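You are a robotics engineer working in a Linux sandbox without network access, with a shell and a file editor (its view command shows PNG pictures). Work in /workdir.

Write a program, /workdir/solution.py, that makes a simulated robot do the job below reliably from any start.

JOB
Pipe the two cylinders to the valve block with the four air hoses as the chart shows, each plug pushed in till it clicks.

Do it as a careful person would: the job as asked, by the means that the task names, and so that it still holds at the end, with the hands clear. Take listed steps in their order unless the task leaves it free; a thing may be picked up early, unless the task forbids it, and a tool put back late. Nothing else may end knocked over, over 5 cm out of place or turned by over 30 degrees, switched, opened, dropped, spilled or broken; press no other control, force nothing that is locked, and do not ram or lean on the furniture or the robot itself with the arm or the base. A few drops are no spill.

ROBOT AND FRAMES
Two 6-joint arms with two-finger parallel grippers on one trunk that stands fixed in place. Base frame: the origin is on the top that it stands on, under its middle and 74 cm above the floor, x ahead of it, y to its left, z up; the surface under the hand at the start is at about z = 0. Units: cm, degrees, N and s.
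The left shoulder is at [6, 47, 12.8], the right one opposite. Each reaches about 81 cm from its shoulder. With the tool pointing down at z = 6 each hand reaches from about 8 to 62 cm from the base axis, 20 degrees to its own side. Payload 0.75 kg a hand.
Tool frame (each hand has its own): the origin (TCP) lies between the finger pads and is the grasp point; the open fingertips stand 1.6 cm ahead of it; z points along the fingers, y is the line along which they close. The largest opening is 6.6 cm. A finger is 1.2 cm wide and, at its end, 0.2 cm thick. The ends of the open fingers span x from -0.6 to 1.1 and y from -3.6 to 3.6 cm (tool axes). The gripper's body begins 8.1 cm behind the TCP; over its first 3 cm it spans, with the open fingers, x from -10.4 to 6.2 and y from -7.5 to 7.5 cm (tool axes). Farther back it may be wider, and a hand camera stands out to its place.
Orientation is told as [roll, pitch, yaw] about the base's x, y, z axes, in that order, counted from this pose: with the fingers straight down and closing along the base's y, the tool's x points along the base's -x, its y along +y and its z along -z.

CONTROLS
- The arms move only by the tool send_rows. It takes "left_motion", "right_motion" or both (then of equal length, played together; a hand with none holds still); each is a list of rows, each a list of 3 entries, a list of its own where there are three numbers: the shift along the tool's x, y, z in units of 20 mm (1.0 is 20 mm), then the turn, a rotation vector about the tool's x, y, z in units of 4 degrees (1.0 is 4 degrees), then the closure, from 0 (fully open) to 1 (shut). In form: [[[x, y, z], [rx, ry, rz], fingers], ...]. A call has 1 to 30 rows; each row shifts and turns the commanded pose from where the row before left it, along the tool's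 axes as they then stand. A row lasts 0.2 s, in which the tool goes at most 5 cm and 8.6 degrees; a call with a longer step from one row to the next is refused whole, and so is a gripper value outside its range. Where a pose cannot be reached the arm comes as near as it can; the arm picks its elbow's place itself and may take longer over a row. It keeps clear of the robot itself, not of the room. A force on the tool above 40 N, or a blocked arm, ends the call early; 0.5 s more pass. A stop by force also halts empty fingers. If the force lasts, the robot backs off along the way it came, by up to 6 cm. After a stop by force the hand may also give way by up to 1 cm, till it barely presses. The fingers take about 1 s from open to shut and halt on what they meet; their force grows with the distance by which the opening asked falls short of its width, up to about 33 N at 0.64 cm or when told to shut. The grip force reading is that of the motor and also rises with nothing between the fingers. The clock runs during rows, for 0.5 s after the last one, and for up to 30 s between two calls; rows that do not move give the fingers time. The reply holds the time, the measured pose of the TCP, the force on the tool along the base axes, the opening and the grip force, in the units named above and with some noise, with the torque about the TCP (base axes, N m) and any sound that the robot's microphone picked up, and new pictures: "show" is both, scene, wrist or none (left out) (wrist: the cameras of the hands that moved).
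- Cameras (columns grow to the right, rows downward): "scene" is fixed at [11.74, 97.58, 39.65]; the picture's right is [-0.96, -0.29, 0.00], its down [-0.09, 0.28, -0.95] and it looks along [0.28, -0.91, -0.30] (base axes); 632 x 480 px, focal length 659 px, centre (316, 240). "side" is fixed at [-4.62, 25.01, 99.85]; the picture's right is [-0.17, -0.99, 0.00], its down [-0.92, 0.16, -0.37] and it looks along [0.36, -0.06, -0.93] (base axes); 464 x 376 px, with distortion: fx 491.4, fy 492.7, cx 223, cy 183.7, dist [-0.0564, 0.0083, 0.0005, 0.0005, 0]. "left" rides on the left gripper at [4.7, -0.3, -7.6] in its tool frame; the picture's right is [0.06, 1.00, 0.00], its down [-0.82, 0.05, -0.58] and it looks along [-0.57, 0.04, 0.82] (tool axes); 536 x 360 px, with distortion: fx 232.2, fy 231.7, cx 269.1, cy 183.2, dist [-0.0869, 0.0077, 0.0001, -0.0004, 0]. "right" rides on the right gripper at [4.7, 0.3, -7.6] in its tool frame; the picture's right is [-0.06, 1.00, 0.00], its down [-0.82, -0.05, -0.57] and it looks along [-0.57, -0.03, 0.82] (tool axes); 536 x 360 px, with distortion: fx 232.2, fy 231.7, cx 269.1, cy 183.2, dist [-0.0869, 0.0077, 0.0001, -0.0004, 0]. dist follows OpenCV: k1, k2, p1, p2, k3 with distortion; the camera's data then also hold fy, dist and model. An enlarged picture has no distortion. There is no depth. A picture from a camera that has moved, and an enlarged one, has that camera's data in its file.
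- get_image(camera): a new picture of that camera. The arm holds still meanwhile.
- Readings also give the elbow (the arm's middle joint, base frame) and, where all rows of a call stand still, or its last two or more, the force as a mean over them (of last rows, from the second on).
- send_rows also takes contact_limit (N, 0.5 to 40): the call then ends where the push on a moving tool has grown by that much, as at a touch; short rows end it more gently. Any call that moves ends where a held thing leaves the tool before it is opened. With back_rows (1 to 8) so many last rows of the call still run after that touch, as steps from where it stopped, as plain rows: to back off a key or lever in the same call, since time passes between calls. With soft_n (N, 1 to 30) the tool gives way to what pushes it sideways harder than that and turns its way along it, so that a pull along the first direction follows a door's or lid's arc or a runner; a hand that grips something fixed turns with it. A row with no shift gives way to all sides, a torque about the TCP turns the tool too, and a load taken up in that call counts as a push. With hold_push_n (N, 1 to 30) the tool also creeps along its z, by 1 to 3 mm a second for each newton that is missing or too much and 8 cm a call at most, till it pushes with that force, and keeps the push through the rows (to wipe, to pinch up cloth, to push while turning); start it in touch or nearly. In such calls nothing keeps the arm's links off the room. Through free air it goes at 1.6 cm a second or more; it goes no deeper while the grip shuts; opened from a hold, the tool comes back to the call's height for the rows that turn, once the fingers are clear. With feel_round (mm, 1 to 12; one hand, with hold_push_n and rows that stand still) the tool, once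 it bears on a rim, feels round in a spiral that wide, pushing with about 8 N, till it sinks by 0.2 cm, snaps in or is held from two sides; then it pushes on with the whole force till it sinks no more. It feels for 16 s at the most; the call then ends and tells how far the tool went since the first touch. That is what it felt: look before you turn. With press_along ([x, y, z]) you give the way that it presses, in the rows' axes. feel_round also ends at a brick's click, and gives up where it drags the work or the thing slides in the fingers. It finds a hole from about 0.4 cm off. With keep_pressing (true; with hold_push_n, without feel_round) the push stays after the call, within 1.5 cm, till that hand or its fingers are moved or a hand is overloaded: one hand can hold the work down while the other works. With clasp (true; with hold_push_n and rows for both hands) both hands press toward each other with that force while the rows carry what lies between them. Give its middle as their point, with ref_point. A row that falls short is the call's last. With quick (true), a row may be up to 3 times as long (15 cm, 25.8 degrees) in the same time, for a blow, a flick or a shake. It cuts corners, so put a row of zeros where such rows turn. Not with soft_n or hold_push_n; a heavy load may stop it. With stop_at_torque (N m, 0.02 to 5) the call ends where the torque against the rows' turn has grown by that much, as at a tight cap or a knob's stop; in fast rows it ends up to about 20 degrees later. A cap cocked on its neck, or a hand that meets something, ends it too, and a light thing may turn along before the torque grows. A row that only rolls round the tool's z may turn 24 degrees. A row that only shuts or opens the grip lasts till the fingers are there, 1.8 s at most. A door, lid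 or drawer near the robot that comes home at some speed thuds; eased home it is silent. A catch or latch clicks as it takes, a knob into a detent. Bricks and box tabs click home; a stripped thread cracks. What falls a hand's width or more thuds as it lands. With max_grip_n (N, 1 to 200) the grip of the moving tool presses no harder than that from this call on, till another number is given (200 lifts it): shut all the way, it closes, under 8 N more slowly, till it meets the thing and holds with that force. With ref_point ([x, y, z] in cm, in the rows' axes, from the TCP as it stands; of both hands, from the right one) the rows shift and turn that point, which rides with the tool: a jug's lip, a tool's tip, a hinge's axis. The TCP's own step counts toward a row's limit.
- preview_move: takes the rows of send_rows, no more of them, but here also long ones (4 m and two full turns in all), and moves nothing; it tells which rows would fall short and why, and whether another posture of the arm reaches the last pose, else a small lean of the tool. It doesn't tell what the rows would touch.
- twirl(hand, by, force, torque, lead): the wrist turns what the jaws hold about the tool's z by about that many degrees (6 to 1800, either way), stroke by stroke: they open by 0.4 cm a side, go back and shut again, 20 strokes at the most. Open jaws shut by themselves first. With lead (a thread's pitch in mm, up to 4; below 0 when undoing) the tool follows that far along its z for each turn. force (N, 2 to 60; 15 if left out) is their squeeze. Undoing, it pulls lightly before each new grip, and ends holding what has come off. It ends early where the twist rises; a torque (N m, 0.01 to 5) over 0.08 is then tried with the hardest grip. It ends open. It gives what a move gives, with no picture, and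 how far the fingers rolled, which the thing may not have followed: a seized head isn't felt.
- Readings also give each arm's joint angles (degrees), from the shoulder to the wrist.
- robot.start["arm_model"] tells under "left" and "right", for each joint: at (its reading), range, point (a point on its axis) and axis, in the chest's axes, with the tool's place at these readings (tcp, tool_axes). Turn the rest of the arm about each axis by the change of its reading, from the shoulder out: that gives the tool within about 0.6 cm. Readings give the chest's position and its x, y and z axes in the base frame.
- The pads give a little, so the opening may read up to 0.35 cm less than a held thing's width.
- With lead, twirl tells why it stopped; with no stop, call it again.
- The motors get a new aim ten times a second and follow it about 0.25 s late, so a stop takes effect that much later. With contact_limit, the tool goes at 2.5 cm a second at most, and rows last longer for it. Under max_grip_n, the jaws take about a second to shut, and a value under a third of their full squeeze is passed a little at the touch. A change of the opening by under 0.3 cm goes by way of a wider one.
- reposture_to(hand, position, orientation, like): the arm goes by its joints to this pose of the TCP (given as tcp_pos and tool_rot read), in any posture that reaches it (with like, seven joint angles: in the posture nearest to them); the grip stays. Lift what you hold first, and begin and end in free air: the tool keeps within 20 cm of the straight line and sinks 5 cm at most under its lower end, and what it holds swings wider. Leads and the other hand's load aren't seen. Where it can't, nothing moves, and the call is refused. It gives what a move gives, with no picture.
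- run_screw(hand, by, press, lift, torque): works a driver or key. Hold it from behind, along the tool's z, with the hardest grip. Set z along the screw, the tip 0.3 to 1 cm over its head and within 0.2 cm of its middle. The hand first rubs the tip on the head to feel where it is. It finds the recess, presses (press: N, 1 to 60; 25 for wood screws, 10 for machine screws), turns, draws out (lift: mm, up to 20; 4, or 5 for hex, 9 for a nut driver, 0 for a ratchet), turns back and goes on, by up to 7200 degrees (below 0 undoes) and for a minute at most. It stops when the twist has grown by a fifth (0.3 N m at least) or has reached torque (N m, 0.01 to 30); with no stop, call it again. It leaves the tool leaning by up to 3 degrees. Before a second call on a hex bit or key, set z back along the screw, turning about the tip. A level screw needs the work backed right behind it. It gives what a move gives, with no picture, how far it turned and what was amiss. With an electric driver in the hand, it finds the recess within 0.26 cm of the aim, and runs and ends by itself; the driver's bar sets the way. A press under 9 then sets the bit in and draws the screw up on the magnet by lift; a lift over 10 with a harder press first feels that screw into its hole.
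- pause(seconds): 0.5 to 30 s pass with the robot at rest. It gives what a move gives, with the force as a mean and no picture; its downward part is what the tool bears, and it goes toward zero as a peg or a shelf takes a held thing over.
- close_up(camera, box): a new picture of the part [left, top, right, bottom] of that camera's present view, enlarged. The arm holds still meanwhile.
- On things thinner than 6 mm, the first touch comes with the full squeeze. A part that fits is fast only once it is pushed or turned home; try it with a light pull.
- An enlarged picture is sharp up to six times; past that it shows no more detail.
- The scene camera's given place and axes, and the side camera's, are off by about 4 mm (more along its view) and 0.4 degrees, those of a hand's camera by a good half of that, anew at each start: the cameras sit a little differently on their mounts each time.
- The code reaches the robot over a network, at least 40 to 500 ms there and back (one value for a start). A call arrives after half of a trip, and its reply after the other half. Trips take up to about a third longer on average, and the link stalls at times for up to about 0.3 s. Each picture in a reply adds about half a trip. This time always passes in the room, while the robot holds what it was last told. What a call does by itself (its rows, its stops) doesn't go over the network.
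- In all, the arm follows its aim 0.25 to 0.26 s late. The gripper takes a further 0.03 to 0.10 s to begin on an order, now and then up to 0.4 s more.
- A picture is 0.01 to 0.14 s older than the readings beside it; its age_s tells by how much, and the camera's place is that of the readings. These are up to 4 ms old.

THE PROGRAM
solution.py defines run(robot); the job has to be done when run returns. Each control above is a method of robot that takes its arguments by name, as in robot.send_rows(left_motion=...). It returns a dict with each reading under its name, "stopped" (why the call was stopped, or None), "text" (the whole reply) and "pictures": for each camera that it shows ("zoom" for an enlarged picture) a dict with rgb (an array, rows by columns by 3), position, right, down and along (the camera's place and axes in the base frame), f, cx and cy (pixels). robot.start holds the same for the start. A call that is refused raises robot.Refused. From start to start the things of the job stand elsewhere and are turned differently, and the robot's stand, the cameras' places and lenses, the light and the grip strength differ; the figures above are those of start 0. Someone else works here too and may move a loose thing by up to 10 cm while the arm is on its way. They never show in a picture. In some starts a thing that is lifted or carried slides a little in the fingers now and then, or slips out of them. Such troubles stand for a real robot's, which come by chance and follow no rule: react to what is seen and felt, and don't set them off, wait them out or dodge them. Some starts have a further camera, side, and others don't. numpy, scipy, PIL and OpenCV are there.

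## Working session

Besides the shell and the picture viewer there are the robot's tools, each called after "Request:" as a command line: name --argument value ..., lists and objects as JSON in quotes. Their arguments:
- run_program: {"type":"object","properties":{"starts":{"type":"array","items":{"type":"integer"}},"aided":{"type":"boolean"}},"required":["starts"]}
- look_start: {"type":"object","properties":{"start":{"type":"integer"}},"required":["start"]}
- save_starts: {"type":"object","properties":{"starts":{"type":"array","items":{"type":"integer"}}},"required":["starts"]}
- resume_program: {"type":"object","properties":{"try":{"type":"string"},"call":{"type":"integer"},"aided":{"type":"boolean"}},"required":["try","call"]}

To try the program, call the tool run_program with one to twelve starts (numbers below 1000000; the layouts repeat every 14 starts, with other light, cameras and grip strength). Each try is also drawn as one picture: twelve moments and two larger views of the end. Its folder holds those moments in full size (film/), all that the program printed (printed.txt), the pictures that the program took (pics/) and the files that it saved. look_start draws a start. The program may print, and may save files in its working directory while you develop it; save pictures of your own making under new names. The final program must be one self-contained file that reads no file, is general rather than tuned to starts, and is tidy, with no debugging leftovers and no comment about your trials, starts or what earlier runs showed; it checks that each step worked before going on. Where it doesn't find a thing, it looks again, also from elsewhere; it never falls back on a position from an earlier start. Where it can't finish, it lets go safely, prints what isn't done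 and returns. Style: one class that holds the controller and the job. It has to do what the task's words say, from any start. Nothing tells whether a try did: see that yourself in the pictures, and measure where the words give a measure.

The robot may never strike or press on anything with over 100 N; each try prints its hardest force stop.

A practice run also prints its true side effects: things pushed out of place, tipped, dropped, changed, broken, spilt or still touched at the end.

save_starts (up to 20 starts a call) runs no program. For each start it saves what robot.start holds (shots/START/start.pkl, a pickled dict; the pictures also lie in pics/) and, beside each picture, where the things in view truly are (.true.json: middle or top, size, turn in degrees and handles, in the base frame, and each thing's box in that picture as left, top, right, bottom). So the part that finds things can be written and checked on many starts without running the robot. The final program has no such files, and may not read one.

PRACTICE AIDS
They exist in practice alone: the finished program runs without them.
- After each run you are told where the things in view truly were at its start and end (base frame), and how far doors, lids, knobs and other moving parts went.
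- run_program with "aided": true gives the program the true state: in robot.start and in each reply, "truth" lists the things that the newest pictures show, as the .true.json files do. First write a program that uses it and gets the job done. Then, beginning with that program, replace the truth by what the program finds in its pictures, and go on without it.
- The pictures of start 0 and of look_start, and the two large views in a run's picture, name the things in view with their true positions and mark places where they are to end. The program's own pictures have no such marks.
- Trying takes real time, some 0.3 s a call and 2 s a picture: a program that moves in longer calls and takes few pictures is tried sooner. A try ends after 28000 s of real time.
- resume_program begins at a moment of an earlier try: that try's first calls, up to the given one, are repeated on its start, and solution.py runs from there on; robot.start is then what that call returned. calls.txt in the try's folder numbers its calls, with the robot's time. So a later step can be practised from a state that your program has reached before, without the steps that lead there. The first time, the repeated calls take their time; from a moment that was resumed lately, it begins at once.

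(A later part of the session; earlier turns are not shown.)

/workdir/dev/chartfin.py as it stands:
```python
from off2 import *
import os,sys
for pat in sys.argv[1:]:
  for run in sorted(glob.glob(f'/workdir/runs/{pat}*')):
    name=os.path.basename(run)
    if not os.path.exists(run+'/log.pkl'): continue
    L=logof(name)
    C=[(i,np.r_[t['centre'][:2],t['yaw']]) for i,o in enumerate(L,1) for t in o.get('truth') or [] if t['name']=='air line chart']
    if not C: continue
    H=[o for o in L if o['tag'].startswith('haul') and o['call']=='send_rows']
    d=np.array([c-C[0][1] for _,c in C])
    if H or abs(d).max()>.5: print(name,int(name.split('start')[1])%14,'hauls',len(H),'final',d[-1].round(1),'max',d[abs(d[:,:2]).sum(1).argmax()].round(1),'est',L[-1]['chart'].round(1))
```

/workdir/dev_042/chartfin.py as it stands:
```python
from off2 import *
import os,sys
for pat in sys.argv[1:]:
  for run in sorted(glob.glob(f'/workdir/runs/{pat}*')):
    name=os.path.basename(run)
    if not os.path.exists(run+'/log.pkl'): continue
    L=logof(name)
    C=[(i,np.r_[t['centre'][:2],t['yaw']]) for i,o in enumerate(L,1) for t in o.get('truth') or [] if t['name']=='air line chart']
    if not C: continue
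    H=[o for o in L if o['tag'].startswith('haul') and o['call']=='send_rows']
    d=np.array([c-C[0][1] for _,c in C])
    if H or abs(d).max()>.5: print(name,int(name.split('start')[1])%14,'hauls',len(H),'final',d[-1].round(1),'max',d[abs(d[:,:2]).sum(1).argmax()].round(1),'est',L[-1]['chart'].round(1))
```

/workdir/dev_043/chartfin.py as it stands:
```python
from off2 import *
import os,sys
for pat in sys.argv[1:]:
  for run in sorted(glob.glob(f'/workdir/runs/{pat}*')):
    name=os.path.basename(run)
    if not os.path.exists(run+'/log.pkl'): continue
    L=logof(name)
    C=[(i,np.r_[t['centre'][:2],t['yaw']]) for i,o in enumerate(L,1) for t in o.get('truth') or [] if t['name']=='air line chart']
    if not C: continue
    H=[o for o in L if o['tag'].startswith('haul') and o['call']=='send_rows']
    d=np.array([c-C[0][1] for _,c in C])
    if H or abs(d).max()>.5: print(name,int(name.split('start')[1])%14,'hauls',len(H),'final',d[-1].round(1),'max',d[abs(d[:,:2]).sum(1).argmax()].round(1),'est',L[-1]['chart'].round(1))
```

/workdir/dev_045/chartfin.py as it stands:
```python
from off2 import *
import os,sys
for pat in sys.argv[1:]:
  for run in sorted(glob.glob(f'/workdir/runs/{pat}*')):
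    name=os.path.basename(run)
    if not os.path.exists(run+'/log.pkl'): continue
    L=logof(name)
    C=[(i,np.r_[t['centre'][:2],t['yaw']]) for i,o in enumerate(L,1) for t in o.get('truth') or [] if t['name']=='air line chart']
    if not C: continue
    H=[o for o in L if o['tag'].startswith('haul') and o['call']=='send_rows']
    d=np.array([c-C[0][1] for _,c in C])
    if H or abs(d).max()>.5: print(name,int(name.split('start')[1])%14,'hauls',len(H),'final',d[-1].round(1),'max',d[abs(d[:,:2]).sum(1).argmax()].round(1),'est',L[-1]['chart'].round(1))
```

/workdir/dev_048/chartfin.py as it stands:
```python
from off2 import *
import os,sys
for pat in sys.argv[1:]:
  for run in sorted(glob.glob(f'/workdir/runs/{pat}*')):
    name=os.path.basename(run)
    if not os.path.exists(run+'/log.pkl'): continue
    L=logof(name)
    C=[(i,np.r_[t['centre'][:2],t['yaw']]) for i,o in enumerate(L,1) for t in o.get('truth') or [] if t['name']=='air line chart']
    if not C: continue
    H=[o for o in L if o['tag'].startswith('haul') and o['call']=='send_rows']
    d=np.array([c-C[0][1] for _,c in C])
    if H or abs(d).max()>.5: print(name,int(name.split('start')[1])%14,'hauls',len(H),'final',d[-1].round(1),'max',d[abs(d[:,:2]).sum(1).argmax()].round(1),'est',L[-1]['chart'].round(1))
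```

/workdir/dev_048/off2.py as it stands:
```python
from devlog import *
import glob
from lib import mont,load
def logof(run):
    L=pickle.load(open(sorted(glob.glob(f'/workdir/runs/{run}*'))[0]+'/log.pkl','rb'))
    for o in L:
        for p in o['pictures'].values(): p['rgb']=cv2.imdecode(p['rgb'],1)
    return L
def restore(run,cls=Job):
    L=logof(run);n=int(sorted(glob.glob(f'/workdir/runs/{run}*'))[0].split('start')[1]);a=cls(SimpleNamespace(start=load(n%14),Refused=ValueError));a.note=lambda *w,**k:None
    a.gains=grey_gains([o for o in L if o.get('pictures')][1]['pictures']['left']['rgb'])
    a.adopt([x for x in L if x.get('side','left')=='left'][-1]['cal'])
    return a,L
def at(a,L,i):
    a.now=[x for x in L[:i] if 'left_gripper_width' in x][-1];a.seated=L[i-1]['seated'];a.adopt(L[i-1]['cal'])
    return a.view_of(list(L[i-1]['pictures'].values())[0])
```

```bash
cd /workdir/dev; python chartfin.py 050; for n in 10 66 5; do echo "=== $n"; awk '/INJECT/{f=1} f' ../runs/050_start$n/trace.txt | cut -c1-200 | grep -v "leg " | head -75; done
```

```text
050_start10 10 hauls 11 final [0. 1. 6.] max [2.7 5.4 0. ] est [25.1 -0.   6. ]
050_start18 4 hauls 35 final [-1.1  1.1 -4. ] max [-3.4  3.1  2. ] est [23.8  1.7 -3.9]
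050_start19 5 hauls 13 final [-0.6 -0.1  6. ] max [0.6 0.7 1. ] est [24.6 -1.1  6.1]
050_start24 10 hauls 31 final [ 1.4  1.6 -2. ] max [1.2 2.5 1. ] est [26.4  1.8 -1.8]
050_start28 0 hauls 62 final [-0.2  1.7  6. ] max [-0.1  8.8  6. ] est [24.8  0.6  6. ]
050_start38 10 hauls 43 final [ 0.8  5.7 -4. ] max [-2.4 10.   6. ] est [25.4  0.6 -3.5]
050_start42 0 hauls 43 final [-2.6  1.3 -3. ] max [-3.4  2.1  2. ] est [22.4  1.8 -3.1]
050_start5 5 hauls 18 final [-0.3 -5.   5. ] max [ 0.1 -7.1  2. ] est [24.4 -1.2  6.2]
050_start52 10 hauls 40 final [ 1.4  0.9 -2. ] max [-2.1  3.7  4. ] est [26.6  1.1 -1.7]
050_start60 4 hauls 31 final [-1.3  1.9  6. ] max [0.3 9.  2. ] est [23.8  0.8  6.1]
050_start66 10 hauls 30 final [-4.5 15.4  1. ] max [-4.5 15.4  1. ] est [25.  -0.   0.2]
050_start67 11 hauls 29 final [-2.2  2.3  5. ] max [ -5.6   8.8 -10. ] est [22.8  1.3  5.3]
=== 10
    > INJECT right
50 shot<haul 76.1 [ 28.99 -17.96   6.51] F [-13.9, 0.1, 13.6] w 1.4 R  
51 shot<haul 77.4 [ 28.62 -17.67   6.74] F [-6.9, 3.7, 14.8] w 0.36 R  
52 PIC shot<haul ('black', array([15.1, 30.6,  0.7]), 90) [([64.0, 19.5, 13.3], -86.0)] 
    > TROUBLE the chart is not held
At 77 s: the chart is not held
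53 lead<relax 78.8 [18.58 32.25  3.73] F [2.6, -1.5, -0.8] w 0.15   
54 work_loose<draw_out 80.2 [19.75 22.41  4.23] F [-4.3, 1.7, 0.7] w 0.15   
55 lead<relax 81.3 [ 28.78 -17.03   8.39] F [-6.6, -2.9, -0.7] w 0.28 R  
56 set_chart_back<work_loose 82.2 [ 28.38 -17.4    8.24] F [10.5, 6.4, -5.2] w 0.28 R  
57 set_chart_back<work_loose 83.1 [ 28.61 -18.76   8.93] F [8.2, 4.8, -6.6] w 0.33 R  
58 lead<relax 84.0 [ 28.65 -17.96  10.6 ] F [-7.3, -5.1, -0.7] w 0.31 R  
59 lead<brace_chart 85.1 [ 28.84 -18.36   7.55] F [-16.0, -4.9, 4.2] w 0.35 R  
    > haul 0.0 -3.0 6.5 0.2 3.0 0.15 0.35 [ 28.84 -18.36   7.55] [-16.   -4.9   4.2] [ 3.02  0.62  3.02  1.54 -0.65  2.08]
60 haul<work_loose 86.0 [19.36 24.53  3.16] F [6.3, -2.0, -1.9] w 0.15   
    > TROUBLE the chart is not held
At 86 s: the chart is not held
61 lead<relax 86.9 [19.37 24.58  3.25] F [-4.0, 1.5, -0.3] w 0.15   
62 work_loose<draw_out 87.9 [20.   22.42  4.21] F [-3.7, 3.0, 0.8] w 0.15   
63 lead<relax 89.0 [ 29.04 -17.4    9.6 ] F [-8.9, -5.3, 0.5] w 0.29 R  
64 set_chart_back<work_loose 89.9 [ 28.62 -18.56   7.89] F [8.3, 5.0, -4.6] w 0.35 R  
65 lead<relax 90.7 [ 28.7  -17.58  10.04] F [-10.6, -4.6, 1.5] w 0.32 R  
66 lead<brace_chart 91.9 [ 28.81 -17.84   7.08] F [-19.3, -7.6, 5.8] w 0.36 R  
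    > TROUBLE the chart is not held
At 92 s: the chart is not held
67 lead<relax 92.8 [20.1  22.39  4.37] F [-4.9, 1.6, -0.5] w 0.15   
68 work_loose<draw_out 93.8 [20.09 22.41  4.25] F [-2.1, 0.0, 1.0] w 0.15   
69 lead<relax 94.8 [ 28.97 -16.76   9.36] F [-9.0, -5.6, 2.0] w 0.3 R  
70 set_chart_back<work_loose 95.7 [ 28.7  -17.31   8.15] F [9.1, 6.9, -6.2] w 0.32 R  
71 set_chart_back<work_loose 96.6 [ 28.63 -18.82   8.82] F [8.5, 6.0, -4.8] w 0.33 R  
72 lead<relax 97.5 [ 28.7  -17.78  11.  ] F [-9.4, -4.9, 0.4] w 0.3 R  
73 lead<relax 98.4 [ 28.74 -16.99  12.61] F [-7.5, -4.0, -1.4] w 0.26 R  
74 set_chart_back<leave_chart 99.3 [ 28.68 -17.12  12.23] F [6.3, 4.4, -1.8] w 0.27 R  
75 set_chart_back<leave_chart 100.3 [ 28.69 -18.06  10.51] F [5.1, 4.4, -2.0] w 0.29 R  
76 set_chart_back<leave_chart 101.2 [ 28.66 -18.82   8.86] F [4.6, 3.8, -1.6] w 0.35 R  
77 lead<relax 102.1 [ 28.64 -17.86  10.69] F [-7.1, -4.4, 1.0] w 0.3 R  
78 leave_chart<draw_out 103.8 [ 29.19 -18.15  11.4 ] F [-7.2, -3.1, 1.0] w 6.6 R  
79 leave_chart<draw_out 105.9 [ 29.48 -27.09   8.18] F [9.2, 3.5, -3.8] w 6.6 R  
80 leave_chart<draw_out 107.4 [ 24.82 -27.16  18.38] F [7.0, 2.3, -2.2] w 6.6 R  
81 rest<leave_chart 112.0 [ -6.58 -55.23  25.59] F [3.1, 1.7, 1.4] w 6.6 R  
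82 tow<draw_out 113.1 [17.1  24.28  1.83] F [6.4, -2.7, -1.6] w 0.15   
83 free_hose<free_hoses 114.2 [17.11 24.33  1.87] F [5.9, -2.4, -2.5] w 1.97   
84 free_hose<free_hoses 115.6 [16.93 24.52  9.97] F [0.2, -0.4, -2.1] w 1.97   
85 rest<free_hose 119.8 [-5.04 24.93 25.13] F [2.6, -1.0, 2.1] w 6.6   
86 read_chart<restore_chart 123.1 [ 2.09  2.9  24.52] F [-0.1, 0.5, 1.1] w 6.6   
87 PIC read_chart<restore_chart ('black', array([ 12.5, -12.3,   0.7]), 90)  
    > chart [26.15  3.65 -2.6 ] 0.82
    > pinch 3.5 7 [-10.14  58.76  58.95  90.46  98.63 -89.14]
88 hold_chart<restore_chart 130.4 [27.97 30.18 18.18] F [-6.6, -1.3, 0.8] w 6.6   
89 hold_chart<restore_chart 132.5 [31.88 30.24  9.1 ] F [-6.8, -2.9, 1.0] w 6.6   
90 hold_chart<restore_chart 134.5 [32.29 20.89  8.21] F [8.2, 0.6, -3.8] w 6.6   
91 hold_chart<restore_chart 136.2 [32.26 20.84  8.27] F [5.1, 1.4, -0.6] w 0.33   
    > pinch 3.5 7 [ -6.77  52.    73.15  93.46  93.35 -96.52]
92 lead<relax 137.1 [32.26 20.83  8.28] F [5.1, 1.7, -0.4] w 0.32   
93 set_chart_back<leave_chart 138.0 [30.93 19.72  8.51] F [6.2, 0.9, -4.0] w 0.27   
94 set_chart_back<leave_chart 139.0 [29.86 18.55  8.72] F [5.7, 1.3, -4.2] w 0.26   
95 set_chart_back<leave_chart 139.9 [28.77 17.59  9.03] F [5.1, 1.7, -5.3] w 0.26   
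96 lead<relax 140.8 [28.7  17.53  9.03] F [3.7, 1.7, -3.1] w 0.26   
97 leave_chart<restore_chart 142.4 [28.74 17.55  8.99] F [1.5, 0.5, -1.8] w 6.6   
98 leave_chart<restore_chart 144.5 [29.24 26.92  9.75] F [-5.3, -1.9, 2.4] w 6.6   
99 leave_chart<restore_chart 146.1 [24.73 26.65 17.59] F [5.5, 2.0, -2.8] w 6.6   
100 rest<leave_chart 150.9 [-5.36 24.86 25.32] F [2.2, -0.8, 2.1] w 6.6   
101 read_chart<restore_chart 154.2 [ 1.96  2.97 24.35] F [-0.2, -0.3, 1.6] w 6.6   
102 PIC read_chart<restore_chart ('black', array([ 12.5, -12.3,   0.7]), 90)  
    > chart [24.9 -0.3  5.7] 0.83
103 rest<restore_chart 158.1 [-4.83 24.79 25.37] F [2.5, -1.0, 1.2] w 6.6   
104 look_for_catch<free_hose 161.0 [18.94  5.92 19.87] F [-6.5, 3.2, -2.4] w 6.6   
105 PIC look_for_catch<free_hose ('blue', array([20.1, 11.7,  0.7]), 90) [([63.2, 15.9, 13.3], -84.0)] 
    > traced [25.  -0.1  5.9] 9.2
    > traced [25.  -0.2  5.9] 9.2
    > catch 1.15 [-0.16 16.16  0.3 ]
    > TROUBLE the edge of the chart is out of reach
At 161 s: the edge of the chart is out of reach
106 lead<relax 162.7 [18.95  5.92 19.99] F [-4.2, 2.8, -4.4] w 6.6   
107 free_hose<free_hoses 164.2 [18.95  5.92 19.99] F [0.5, 0.3, -0.2] w 1.99   
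=== 66
    > INJECT right
56 shot<haul 80.7 [ 28.87 -17.74   6.  ] F [-5.6, 3.7, 11.1] w 1.37 R  
57 shot<haul 82.0 [ 28.45 -17.39   6.26] F [-10.0, 1.0, 14.0] w 0.31 R  
58 PIC shot<haul ('red', array([11.1, 37.9,  1. ]), 73) [([63.2, 21.3, 13.3], -84.0)] 
    > TROUBLE the chart is not held
At 82 s: the chart is not held
59 lead<relax 83.3 [17.25 36.14  3.67] F [2.0, -1.5, -2.0] w 0.2   
60 work_loose<draw_out 84.8 [19.02 26.65  4.13] F [-4.6, 2.3, -0.1] w 0.2   
61 lead<relax 86.1 [ 27.85 -15.57   8.05] F [-0.5, 0.2, -2.4] w 0.24 R  
62 set_chart_back<work_loose 87.0 [ 28.11 -16.74   8.53] F [9.9, 5.2, -5.1] w 0.24 R  
63 set_chart_back<work_loose 88.0 [ 28.29 -18.19   8.92] F [7.8, 5.7, -7.1] w 0.27 R  
64 lead<relax 89.0 [ 28.   -16.71  10.95] F [-4.4, -2.2, -1.5] w 0.25 R  
65 lead<brace_chart 90.0 [ 28.47 -17.31   8.5 ] F [-8.8, -3.8, 2.4] w 0.26 R  
    > haul 0.0 -1.7 6.2 0.1 2.9 0.19 0.26 [ 28.47 -17.31   8.5 ] [-8.8 -3.8  2.4] [2.93 1.85 1.88 1.9  0.26 1.29]
66 haul<work_loose 91.0 [18.67 28.6   3.41] F [6.3, -1.0, -1.6] w 0.19   
67 PIC shot<haul ('yellow', array([18.8, 28. ,  0.7]), 90) [([65.7, 21.2, 14.4], -90.0)] 
    > haul 2.0 2.2 5.2 0.0 2.9 0.19 0.26 [ 28.47 -17.31   8.46] [-8.3 -2.8  1.5] [2.91 1.72 2.05 1.8  0.17 1.38]
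68 haul<work_loose 92.2 [18.22 30.6   3.5 ] F [6.2, -0.9, -1.9] w 0.19   
    > haul 4.0 2.1 5.2 -0.1 2.9 0.19 0.26 [ 28.45 -17.32   8.32] [-10.   -4.1   2.9] [2.91 1.62 2.01 1.81 0.14 1.36]
69 haul<work_loose 93.2 [18.1  32.56  3.52] F [5.6, -1.5, -1.8] w 0.19   
    > haul 6.0 2.5 5.1 -0.1 2.9 0.19 0.26 [ 28.45 -17.32   8.3 ] [-8.7 -3.4  2.1] [2.92 1.68 1.88 1.85 0.23 1.28]
70 haul<work_loose 94.0 [17.63 34.41  3.44] F [6.3, -2.0, -2.1] w 0.19   
    > haul 7.9 3.2 5.0 -0.2 2.9 0.19 0.26 [ 28.46 -17.32   8.29] [-8.4 -3.1  1.9] [2.92 1.65 1.93 1.84 0.23 1.3 ]
71 haul<work_loose 95.0 [17.35 35.75  3.57] F [6.1, -4.0, -1.7] w 0.19   
    > haul 9.2 5.1 4.5 -0.9 2.9 0.19 0.27 [ 28.47 -17.33   8.15] [-6.  -0.8  0.5] [2.9  1.49 2.06 1.7  0.23 1.85]
72 haul<work_loose 95.8 [17.19 37.35  3.49] F [7.0, -3.8, -2.2] w 0.19   
    > haul 10.8 5.1 4.5 -1.3 3.5 0.19 0.32 [ 28.01 -16.78   8.08] [-5.8 -0.3  1.6] [3.48 1.41 2.11 1.63 0.22 1.96]
73 haul<work_loose 96.7 [16.84 38.57  3.58] F [7.3, -6.5, -2.3] w 0.19   
74 PIC shot<haul ('red', array([10.9, 40.9,  0.9]), 74) [([62.7, 22.9, 14.3], -84.0)] 
    > haul 12.1 7.8 3.8 -2.3 4.3 0.19 0.32 [ 27.38 -16.04   8.11] [-5.5  3.1 -0.7] [4.27 1.44 2.12 1.6  0.22 2.31]
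75 haul<work_loose 97.9 [16.65 39.94  3.6 ] F [6.6, -7.7, -0.7] w 0.19   
    > haul 13.5 8.8 3.5 -3.0 5.1 0.19 0.32 [ 26.69 -15.22   8.04] [-5.9  5.7  0.3] [5.15 1.27 2.33 1.57 0.21 2.56]
76 haul<work_loose 98.8 [16.49 41.29  3.58] F [8.2, -9.6, -1.1] w 0.19   
    > haul 14.9 11.0 3.0 -3.7 6.0 0.19 0.32 [ 25.97 -14.45   8.03] [-6.5  6.6  0. ] [6.01 1.35 2.19 1.57 0.27 2.71]
77 haul<work_loose 99.7 [16.1  43.14  3.4 ] F [7.8, -10.1, -1.4] w 0.19   
    > haul 16.7 11.4 2.6 -3.8 6.3 0.19 0.29 [ 25.67 -14.15   8.  ] [-6.4  7.9 -0.1] [6.35 1.33 2.16 1.55 0.2  2.78]
78 haul<work_loose 100.6 [15.78 44.78  3.46] F [8.2, -11.1, -2.7] w 0.19   
    > haul 18.4 12.5 2.0 -4.2 6.6 0.19 0.29 [ 25.44 -13.89   7.98] [-5.6  8.5 -1. ] [6.63 1.25 2.27 1.52 0.19 2.93]
79 haul<work_loose 101.5 [15.22 47.11  3.59] F [5.1, -8.8, -1.5] w 0.19   
    > haul 20.8 9.6 2.7 -3.7 6.7 0.19 0.29 [ 25.41 -13.86   7.96] [-5.6  7.5 -0.7] [6.69 1.34 2.1  1.59 0.32 2.91]
80 haul<work_loose 102.5 [15.32 48.39  3.72] F [0.0, -13.5, -0.5] w 0.19   
81 PIC shot<haul ('red', array([14.3, 51.7, -3. ]), 9) [([60.9, 25.2, 14.3], -85.0)] 
    > haul 22.1 13.2 1.5 -4.6 6.9 0.19 0.29 [ 25.2  -13.62   7.95] [-6.7 10.4 -0.6] [6.95 1.28 2.21 1.54 0.3  2.98]
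82 haul<work_loose 103.8 [15.24 49.69  3.68] F [1.5, -13.2, 0.4] w 0.19   
    > haul 23.3 13.2 1.3 -4.8 7.1 0.19 0.28 [ 25.02 -13.46   7.91] [-6.9 10.1 -2.1] [7.13 1.28 2.12 1.58 0.26 2.89]
83 haul<work_loose 105.1 [12.84 54.55  3.59] F [0.6, -0.4, -0.4] w 0.19  stopped in row 1 (right hand): the held thing left the tool; the commanded pose is now the 
    > TROUBLE stopped in row 1 (right hand): the held thing left the tool; the commanded pose is now the measured one
At 105 s: stopped in row 1 (right hand): the held thing left the tool; the commanded pose is now the measured one
84 lead<relax 106.0 [12.85 54.53  3.59] F [-0.8, 0.6, -0.4] w 0.19   
85 work_loose<draw_out 107.5 [15.11 44.62  3.65] F [-3.9, -1.0, -0.6] w 0.19   
86 lead<relax 108.4 [ 28.8  -17.67   7.93] F [1.2, 0.8, -0.2] w 0.0 R  
87 lead<relax 109.3 [ 28.8  -17.68   7.92] F [0.8, 2.0, -0.2] w 0.0 R  
88 leave_chart<draw_out 111.0 [ 28.8  -17.68   7.92] F [-1.3, -0.3, 0.7] w 6.58 R  
89 leave_chart<draw_out 113.2 [ 29.2  -27.16   8.32] F [8.0, 2.8, -3.3] w 6.58 R  
90 leave_chart<draw_out 114.7 [ 24.82 -26.84  18.21] F [7.2, 2.3, -2.6] w 6.58 R  
91 rest<leave_chart 119.3 [ -6.42 -55.23  25.53] F [3.1, 0.9, 2.3] w 6.58 R  
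    > TROUBLE the chart is not held
At 119 s: the chart is not held
92 lead<relax 120.2 [15.13 44.63  3.67] F [-1.4, -0.1, -0.1] w 0.19   
93 free_hose<free_hoses 121.3 [15.05 44.65  3.71] F [-2.6, 0.3, -0.2] w 1.99   
94 free_hose<free_hoses 122.6 [15.11 44.68 11.48] F [1.0, 0.2, -2.4] w 1.99   
95 rest<free_hose 126.8 [-5.42 24.87 25.34] F [3.3, -1.3, 1.7] w 6.62   
96 read_chart<restore_chart 130.3 [ 1.77  2.93 24.4 ] F [-0.3, -0.6, 1.4] w 6.62   
97 PIC read_chart<restore_chart ('black', array([ 12.4, -12. ,   0.7]), 90)  
    > chart [22.35  9.15 25.  ] 0.0
98 read_chart<restore_chart 132.8 [-0.07 14.01 26.19] F [1.0, -1.7, 2.5] w 6.62   
99 PIC read_chart<restore_chart ('blue', array([20.1, 12.1,  0.6]), 90)  
    > chart [21.   8.6  6.6] 0.0
100 read_chart<restore_chart 135.1 [ 6.27 -0.05 26.44] F [-1.7, 4.4, -0.5] w 6.62   
101 PIC read_chart<restore_chart ('black', array([ 12.4, -12. ,   0.7]), 90)  
    > chart [21.    9.15  4.6 ] 0.0
102 read_chart<restore_chart 137.4 [ 3.82  8.13 23.14] F [0.9, -3.2, 0.6] w 6.62   
103 PIC read_chart<restore_chart ('blue', array([20.1, 12.1,  0.6]), 90)  
    > chart [22.2   9.55 20.2 ] 0.0
=== 5
    > INJECT left
57 shot<haul 96.4 [30.59 19.98  6.86] F [0.0, 0.2, 3.3] w 1.19   
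58 shot<haul 97.8 [30.6  19.98  6.83] F [-1.3, -0.6, 5.1] w 0.46   
59 PIC shot<haul ('blue', array([  6.4, -30.4,   0.7]), 90)  
    > TROUBLE the chart is not held
At 98 s: the chart is not held
60 lead<relax 99.4 [ 21.03 -36.26   4.31] F [-1.6, -1.6, -1.9] w 0.21 R  
61 work_loose<draw_out 100.9 [ 20.91 -29.86   4.5 ] F [-7.6, -7.9, -1.0] w 0.21 R  
62 lead<relax 101.9 [30.3  17.88  7.93] F [-0.4, 0.7, -3.7] w 0.32   
63 set_chart_back<work_loose 102.9 [29.2  17.15  9.8 ] F [5.5, -0.5, -5.6] w 0.24   
64 lead<relax 104.0 [28.85 15.36 10.56] F [-0.2, 0.7, -5.5] w 0.24   
65 lead<brace_chart 105.2 [28.96 16.08 10.34] F [1.5, -0.1, 0.0] w 0.24   
    > haul 0.0 -5.3 7.1 -0.1 -2.6 0.21 0.24 [28.96 16.08 10.34] [ 1.5 -0.1  0. ] [-2.59  2.19  1.07 -2.09 -0.96 -0.01]
66 haul<work_loose 106.2 [ 20.6  -31.89   2.97] F [10.1, 8.1, -0.7] w 0.21 R  
    > haul 2.1 9.7 3.3 -0.1 -2.6 0.21 0.24 [28.95 16.11 10.31] [-0.1 -0.5  0.1] [-2.55  2.18  1.06 -2.01 -0.96 -0.09]
67 haul<work_loose 107.2 [ 20.28 -33.97   3.64] F [7.1, 6.9, -1.5] w 0.21 R  
    > haul 4.2 8.0 3.7 -0.1 -2.5 0.21 0.24 [28.95 16.13 10.29] [-1.2 -1.   0.8] [-2.53  2.15  1.07 -1.99 -0.97 -0.06]
68 haul<work_loose 108.3 [ 20.   -36.06   5.79] F [7.9, 6.1, -0.9] w 0.21 R  
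    > haul 6.3 7.4 3.9 -0.1 -2.5 0.21 0.24 [28.94 16.15 10.26] [ 0.  -0.4  0.3] [-2.5   2.12  1.05 -1.97 -0.99 -0.01]
69 haul<work_loose 109.4 [ 19.57 -37.65   8.91] F [6.3, 6.1, -2.1] w 0.21 R  
    > haul 7.9 7.1 4.0 0.4 -2.7 0.21 0.24 [28.85 15.98 10.22] [-0.8 -1.4  0.9] [-2.71  2.1   1.09 -1.8  -1.   -0.62]
70 haul<work_loose 110.4 [ 18.95 -39.44   9.11] F [8.6, 7.5, -1.9] w 0.22 R  
    > haul 9.8 8.9 3.5 0.7 -3.5 0.22 0.26 [28.56 15.33 10.14] [-1.4 -2.3  0.3] [-3.5   2.12  1.01 -1.6  -0.92 -1.44]
71 haul<work_loose 111.4 [ 18.77 -41.08   8.99] F [6.9, 8.8, -2.6] w 0.22 R  
72 PIC shot<haul ('blue', array([  5. , -35.2,   1.1]), 65)  
    > haul 11.5 9.9 3.3 1.0 -4.1 0.22 0.3 [28.34 14.89 10.12] [-1.2 -4.   0.3] [-4.05  2.15  0.95 -1.49 -0.93 -2.11]
73 haul<work_loose 112.9 [ 18.43 -42.68   9.14] F [6.8, 9.2, -1.8] w 0.18 R  
    > haul 13.1 10.2 3.2 1.6 -4.4 0.18 0.33 [28.24 14.65 10.08] [-1.2 -5.2 -0.4] [-4.36  2.04  1.02 -1.46 -1.03 -2.17]
74 haul<work_loose 114.0 [ 18.31 -44.37   9.14] F [6.8, 12.1, -1.4] w 0.18 R  
    > haul 14.8 13.1 2.5 2.0 -4.9 0.18 0.33 [28.03 14.18 10.06] [-1.6 -7.8 -0.4] [-4.95  2.06  0.96 -1.45 -1.03 -2.13]
75 haul<work_loose 115.0 [ 17.95 -45.99   9.1 ] F [7.3, 13.8, -2.6] w 0.18 R  
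    > haul 16.4 14.9 2.0 2.4 -5.5 0.18 0.33 [27.81 13.74 10.01] [-1.4 -8.1 -1.3] [-5.5   2.04  0.92 -1.37 -1.02 -2.06]
76 haul<work_loose 116.1 [ 17.74 -47.64   9.04] F [6.2, 15.7, -2.5] w 0.18 R  
    > haul 18.1 16.5 1.5 2.9 -6.1 0.18 0.32 [27.61 13.25 10.01] [ -2.6 -10.4   0.3] [-6.13  2.04  0.92 -1.38 -1.   -2.16]
77 haul<work_loose 117.1 [ 17.79 -49.6    9.16] F [4.5, 4.4, -1.2] w 0.18 R  
    > haul 20.0 5.1 4.5 2.3 -5.6 0.18 0.32 [27.73 13.64  9.98] [-1.4 -2.8  0. ] [-5.63  1.99  0.99 -1.2  -1.1  -1.56]
78 haul<work_loose 118.3 [ 17.52 -53.32   9.21] F [5.8, 2.8, -0.7] w 0.18 R  ['heard: thud']
79 PIC shot<haul ('blue', array([ 12.3, -41.8,   0.7]), 90)  
    > haul 23.8 3.8 4.8 -0.1 -2.2 0.18 0.27 [28.79 16.34  9.91] [-1.3 -0.1 -0.3] [-2.24  1.95  0.95 -1.24 -0.96 -0.58]
80 haul<work_loose 119.8 [ 16.69 -55.37   9.01] F [4.8, 2.5, -0.7] w 0.18 R  
    > haul 25.9 3.3 4.9 -0.2 -2.3 0.18 0.27 [28.78 16.31  9.9 ] [-1.   0.6 -0.4] [-2.28  1.95  0.92 -1.27 -0.93 -0.55]
81 haul<work_loose 120.8 [ 16.26 -57.42   9.1 ] F [4.9, 2.6, -0.5] w 0.18 R  
    > haul 28.0 3.4 4.9 -0.3 -2.3 0.18 0.27 [28.77 16.3   9.9 ] [-0.5  0.6  0. ] [-2.29  1.96  0.89 -1.29 -0.92 -0.43]
82 lead<relax 121.8 [ 16.38 -57.37   9.26] F [-2.3, -0.8, -0.8] w 0.18 R  
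83 tow<draw_out 126.3 [ 11.29 -31.07  39.1 ] F [1.1, 0.9, -2.3] w 0.22 R  
84 lead<relax 127.3 [28.32 14.37 10.66] F [0.2, 0.0, -5.6] w 0.27   
85 set_chart_back<leave_chart 128.3 [28.85 15.77 10.81] F [0.4, 0.0, -2.3] w 0.25   
86 set_chart_back<leave_chart 129.5 [29.22 17.4  10.04] F [0.6, -0.7, 0.4] w 0.25   
87 lead<relax 130.6 [28.82 15.47 10.67] F [0.6, -0.7, -5.5] w 0.25   
88 leave_chart<draw_out 132.4 [28.95 15.47 11.38] F [1.4, -0.1, -2.8] w 6.61   
89 leave_chart<draw_out 134.8 [29.69 27.01 10.54] F [-4.1, -1.8, 1.5] w 6.61   
90 leave_chart<draw_out 136.3 [25.36 26.75 17.73] F [4.4, 1.1, -2.3] w 6.61   
91 rest<leave_chart 141.3 [ 1.6  25.85 25.43] F [2.0, -0.8, 1.0] w 6.61   
92 tow<draw_out 147.8 [19.94 -7.5   2.56] F [-8.0, -8.6, 0.4] w 0.24 R  
93 free_hose<free_hoses 149.0 [19.94 -7.44  2.58] F [0.5, 0.0, 1.6] w 2.02 R  
94 free_hose<free_hoses 150.5 [19.79 -7.53  9.97] F [-4.7, -5.0, 0.6] w 2.02 R  
95 look_for_catch<free_hose 155.9 [ 13.2  -13.1   20.84] F [6.3, 8.7, 2.9] w 6.58 R  
96 PIC look_for_catch<free_hose ('yellow', array([ 13.2, -14. ,   0.7]), 90) [([57.9, 10.1, 13.3], -85.0)] 
    > traced [24.4  0.3  5. ] 12.2
    > traced [24.4 -1.2  6.2] 12.0
    > catch 0.84 [ -0.4 -16.    0.3]
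97 rest<free_hoses 160.7 [  1.55 -55.16  25.29] F [3.7, 1.7, 2.4] w 6.58 R  
stuck []
98 rest<run 161.7 [ 1.83 25.97 24.88] F [-0.7, -0.2, 1.6] w 6.61   
99 PIC run<go ('yellow', array([13.8, 28. ,  0.6]), 90)  
100 run<go 164.1 [13.03 18.88 28.64] F [-2.5, 1.8, -2.6] w 6.61   
101 PIC run<go ('black', array([17.3, 24.4,  0.7]), 90)  
DONE
```

View /workdir/runs/050_start66/film.png

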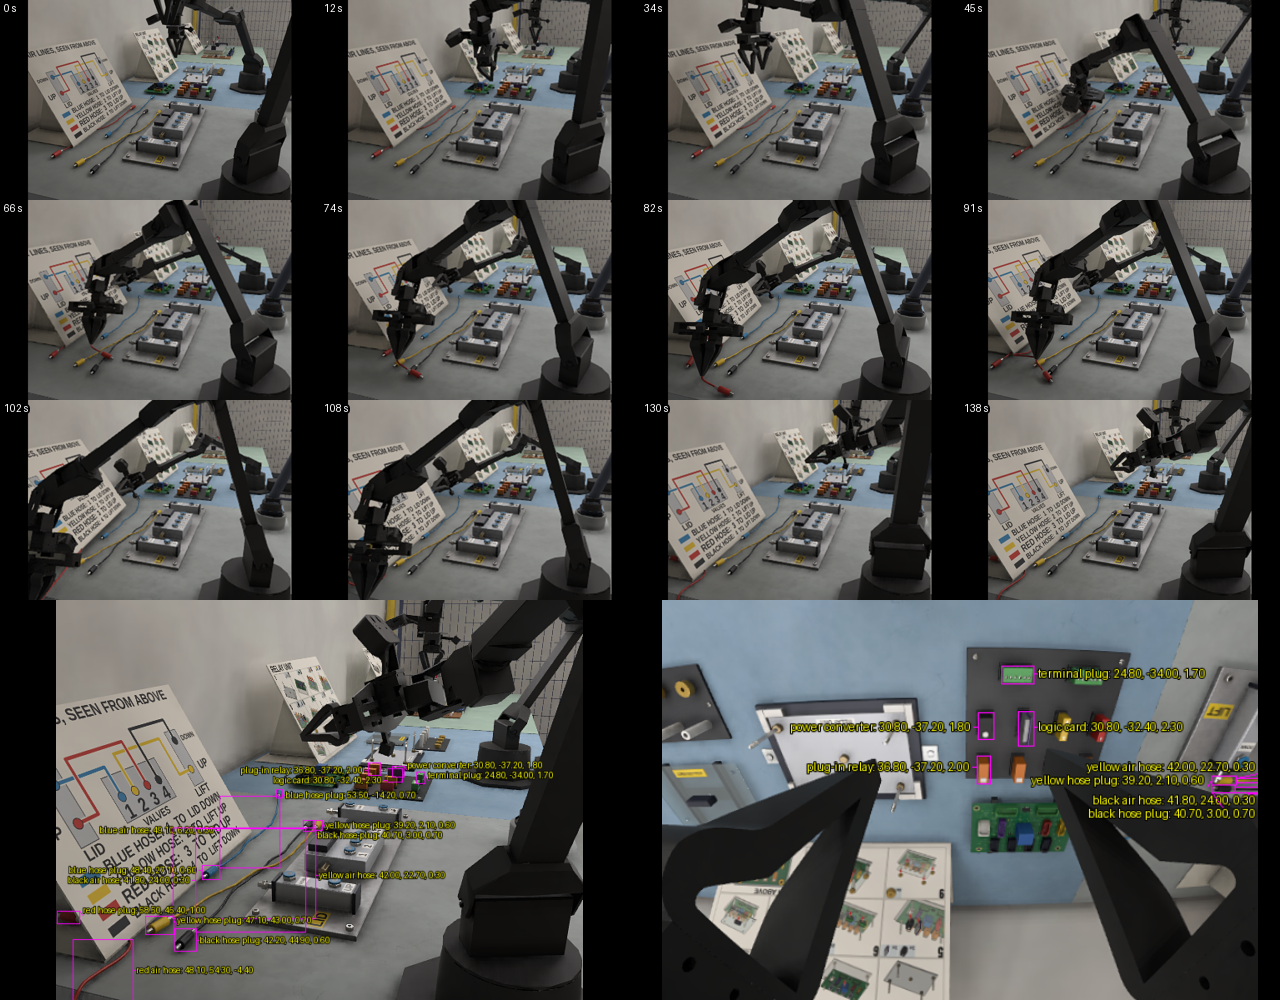

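```bash
cd /workdir/dev; awk '/rest<restore_chart/{f=1} f' ../runs/050_start28/trace.txt | cut -c1-170 | grep -v "leg \|haul" | head -90
```

```text
97 rest<restore_chart 147.3 [ 1.53 24.37 25.25] F [2.2, -0.7, 1.1] w 6.6   
98 look_for_catch<free_hose 149.8 [18.7   5.82 20.16] F [-4.4, 3.9, -2.4] w 6.6   
99 PIC look_for_catch<free_hose ('blue', array([19.9, 12.4,  0.6]), 90) [([58.5, 15.6, 13.3], -85.0)] 
    > traced [25.35 -0.3   5.7 ] 9.3
    > traced [25.35 -0.3   5.7 ] 9.3
    > catch 1.1 [-0.16 12.56  0.3 ]
    > pinch 3.5 7 [ -27.06   62.97   50.88 -101.85   65.09   85.47]
    > hold [17.35 23.59  0.3 ] [-1.   -0.02 -0.  ] 1.2000000000000002
100 take_hose<draw_out 154.1 [18.29 23.45  8.5 ] F [-0.2, -0.2, 0.1] w 1.38   
101 take_hose<draw_out 155.8 [18.07 23.62  4.09] F [1.2, -0.7, 2.9] w 1.38   
102 creep<set_down 156.8 [17.92 23.74  2.75] F [-4.7, 0.3, 0.8] w 1.38   
103 set_down<take_hose 157.7 [18.11 23.8   2.12] F [-4.5, 0.7, 1.2] w 1.38   
104 set_down<take_hose 158.6 [18.09 23.76  1.73] F [-5.0, 1.3, 8.1] w 1.34   
105 set_down<take_hose 159.4 [18.11 23.76  1.67] F [-5.9, 2.5, 11.3] w 1.28   
    > down [0.11 0.05 0.22]
106 take_hose<draw_out 160.5 [18.15 23.12  1.66] F [-2.6, -1.5, 9.7] w 0.0   
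107 lead<relax 161.4 [18.15 23.11  1.67] F [-0.3, -0.7, 6.5] w 0.0   
108 take_hose<draw_out 162.2 [18.05 23.16  2.77] F [0.6, 0.1, -3.2] w 0.0   
    > TROUBLE the hose could not be taken
At 162 s: the hose could not be taken
109 lead<relax 163.1 [18.17 23.19  2.76] F [3.1, -0.1, -1.0] w 0.0   
110 free_hose<free_hoses 164.4 [18.11 23.18  2.68] F [5.3, 0.0, -0.8] w 2.05   
111 free_hose<free_hoses 165.7 [17.94 23.4  10.29] F [1.0, -0.4, -2.6] w 2.05   
112 rest<free_hose 168.4 [ 1.16 24.31 25.26] F [2.3, -1.6, 2.7] w 6.59   
113 read_chart<restore_chart 171.8 [ 1.85  2.8  24.48] F [0.3, -1.0, 2.6] w 6.59   
114 PIC read_chart<restore_chart ('blue', array([19.9, 12.4,  0.6]), 90)  
    > chart [25.15 -0.3   4.9 ] 0.85
115 rest<restore_chart 175.6 [ 1.66 24.62 25.28] F [3.1, -1.4, 2.1] w 6.59   
116 look_for_catch<free_hose 178.1 [18.86  6.07 20.03] F [-4.6, 2.7, -2.5] w 6.59   
117 PIC look_for_catch<free_hose ('blue', array([19.9, 12.4,  0.6]), 90) [([58.5, 15.6, 13.3], -85.0)] 
    > traced [25.35 -0.25  5.6 ] 9.2
    > traced [25.35 -0.4   5.5 ] 9.2
    > catch 1.08 [-0.16 12.56  0.3 ]
    > pinch 3.5 7 [ -27.01   62.52   51.81 -102.14   65.06   86.03]
    > hold [14.48 23.04  0.3 ] [-1.    0.09 -0.  ] 1.941375271708773
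118 take_hose<draw_out 181.4 [15.52 22.73  8.79] F [0.1, -0.7, 0.8] w 1.27   
119 take_hose<draw_out 183.1 [15.05 22.9   3.83] F [0.7, 0.2, 1.4] w 1.27   
120 creep<set_down 184.0 [15.07 23.29  2.78] F [-4.3, 0.5, 1.6] w 1.27   
121 creep<set_down 184.8 [15.29 23.19  2.78] F [-5.1, 1.6, 0.2] w 1.27   
122 set_down<take_hose 185.7 [15.13 23.06  2.2 ] F [-3.2, 0.2, 0.9] w 1.27   
123 set_down<take_hose 186.6 [15.12 23.04  1.71] F [-6.2, -0.2, 9.1] w 1.26   
124 set_down<take_hose 187.4 [15.11 23.06  1.64] F [-6.6, 0.9, 14.3] w 1.22   
    > down [-0.03 -0.04  0.19]
125 take_hose<draw_out 188.5 [15.2  22.55  1.66] F [-5.2, -1.7, 13.7] w 0.03   
126 lead<relax 189.4 [15.21 22.56  1.72] F [1.5, -0.9, 5.5] w 0.03   
127 take_hose<draw_out 190.3 [15.1  22.57  2.81] F [0.5, 0.3, -3.2] w 0.03   
    > TROUBLE the hose could not be taken
At 190 s: the hose could not be taken
128 lead<relax 191.2 [15.12 22.58  2.84] F [2.9, -0.6, -0.6] w 0.03   
129 free_hose<free_hoses 192.4 [15.12 22.58  2.83] F [-1.2, 0.3, 0.0] w 2.02   
130 free_hose<free_hoses 193.7 [14.88 22.68 10.55] F [-1.2, 0.2, -2.3] w 2.02   
131 rest<free_hose 196.6 [ 1.32 24.45 25.25] F [2.9, -0.3, 2.5] w 6.58   
132 read_chart<restore_chart 199.9 [ 1.94  2.92 24.57] F [-0.2, -1.7, 0.9] w 6.58   
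133 PIC read_chart<restore_chart ('blue', array([19.9, 12.4,  0.6]), 90)  
    > chart [25.15 -0.2   4.7 ] 0.84
134 rest<restore_chart 203.7 [ 1.65 24.37 25.12] F [2.2, -0.8, 1.9] w 6.58   
135 look_for_catch<free_hose 206.2 [18.75  6.18 20.34] F [-4.6, 2.1, -1.4] w 6.58   
136 PIC look_for_catch<free_hose ('blue', array([19.9, 12.4,  0.6]), 90) [([58.5, 15.6, 13.3], -85.0)] 
    > traced [25.35 -0.4   5.5 ] 9.2
    > traced [25.45 -0.35  6.2 ] 8.3
    > catch 1.1 [-0.16 12.48  0.3 ]
    > pinch 3.5 7 [ -26.89   64.03   48.69 -101.01   65.48   84.12]
    > hold [13.17 22.88  0.3 ] [-0.89  0.45 -0.  ] 1.9500000000000002
137 take_hose<draw_out 209.3 [13.72 22.13  8.67] F [1.3, -0.7, 1.8] w 1.32   
138 take_hose<draw_out 210.9 [13.78 22.44  4.08] F [0.2, -0.9, 1.4] w 1.32   
139 creep<set_down 211.8 [13.63 22.51  2.82] F [-4.4, 1.4, 0.1] w 1.32   
140 set_down<take_hose 212.7 [13.58 22.51  2.07] F [-3.5, 1.0, 0.4] w 1.32   
141 set_down<take_hose 213.6 [13.73 22.47  1.5 ] F [-5.2, 1.2, 0.7] w 1.32   
142 set_down<take_hose 214.4 [13.73 22.47  1.49] F [0.0, -0.1, 2.5] w 1.32   
    > down [ 0.1  -0.05 -0.01]
143 take_hose<draw_out 215.5 [13.77 22.61  1.47] F [4.0, -0.5, 6.4] w 0.28   
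144 lead<relax 216.4 [13.77 22.61  1.47] F [-2.5, 1.9, 0.5] w 0.28   
145 take_hose<draw_out 217.2 [13.67 22.65  2.62] F [1.0, 0.3, -2.2] w 0.27   
146 tow<take_hose 219.1 [18.36 22.39  3.58] F [-3.9, 2.6, 1.7] w 0.27   
147 hold_chart<draw_out 223.7 [ 28.52 -26.56  17.07] F [-5.6, -2.1, 0.7] w 6.58 R  
148 hold_chart<draw_out 225.7 [ 32.9  -26.67   9.22] F [-6.6, -2.6, 2.1] w 6.58 R  
149 hold_chart<draw_out 227.8 [ 32.57 -16.92   8.97] F [-9.4, -4.3, 2.0] w 6.58 R  
150 hold_chart<draw_out 229.5 [ 31.85 -15.99   9.24] F [-8.4, -2.9, 3.6] w 0.27 R  
151 PIC shot<draw_out ('red', array([17.2, 27.2,  2.3]), 77) [([59.4, 16.1, 13.3], -88.0)] 
152 lead<brace_chart 230.8 [ 31.83 -16.08   9.2 ] F [-9.1, 3.0, 24.3] w 0.26 R  
202 lead<relax 271.1 [ 7.51 63.67  4.22] F [-0.5, -0.6, -3.6] w 0.27   
203 tow<draw_out 276.1 [ 8.1  28.79 39.19] F [-2.0, 0.8, -4.6] w 0.24   
204 lead<relax 277.1 [ 30.89 -15.39   8.2 ] F [-3.3, -1.9, 0.9] w 0.32 R  
205 set_chart_back<leave_chart 278.0 [ 30.76 -16.69   8.17] F [8.3, 4.3, -3.3] w 0.32 R  
206 lead<relax 278.9 [ 30.82 -16.82   8.17] F [-4.6, -2.0, 1.4] w 0.32 R  
207 leave_chart<draw_out 280.6 [ 30.84 -16.77   8.41] F [-6.0, -3.0, 2.7] w 6.56 R  
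208 leave_chart<draw_out 282.7 [ 32.93 -26.76   8.09] F [8.6, 2.5, -3.8] w 6.56 R  
209 leave_chart<draw_out 284.2 [ 28.36 -26.48  18.1 ] F [6.9, 1.3, -1.5] w 6.56 R  
210 rest<leave_chart 289.0 [ -0.42 -55.4   25.76] F [2.5, 0.5, 1.5] w 6.56 R  
211 tow<draw_out 294.8 [ 20.62 -11.32   2.04] F [-5.4, 3.9, 0.2] w 0.24   
```

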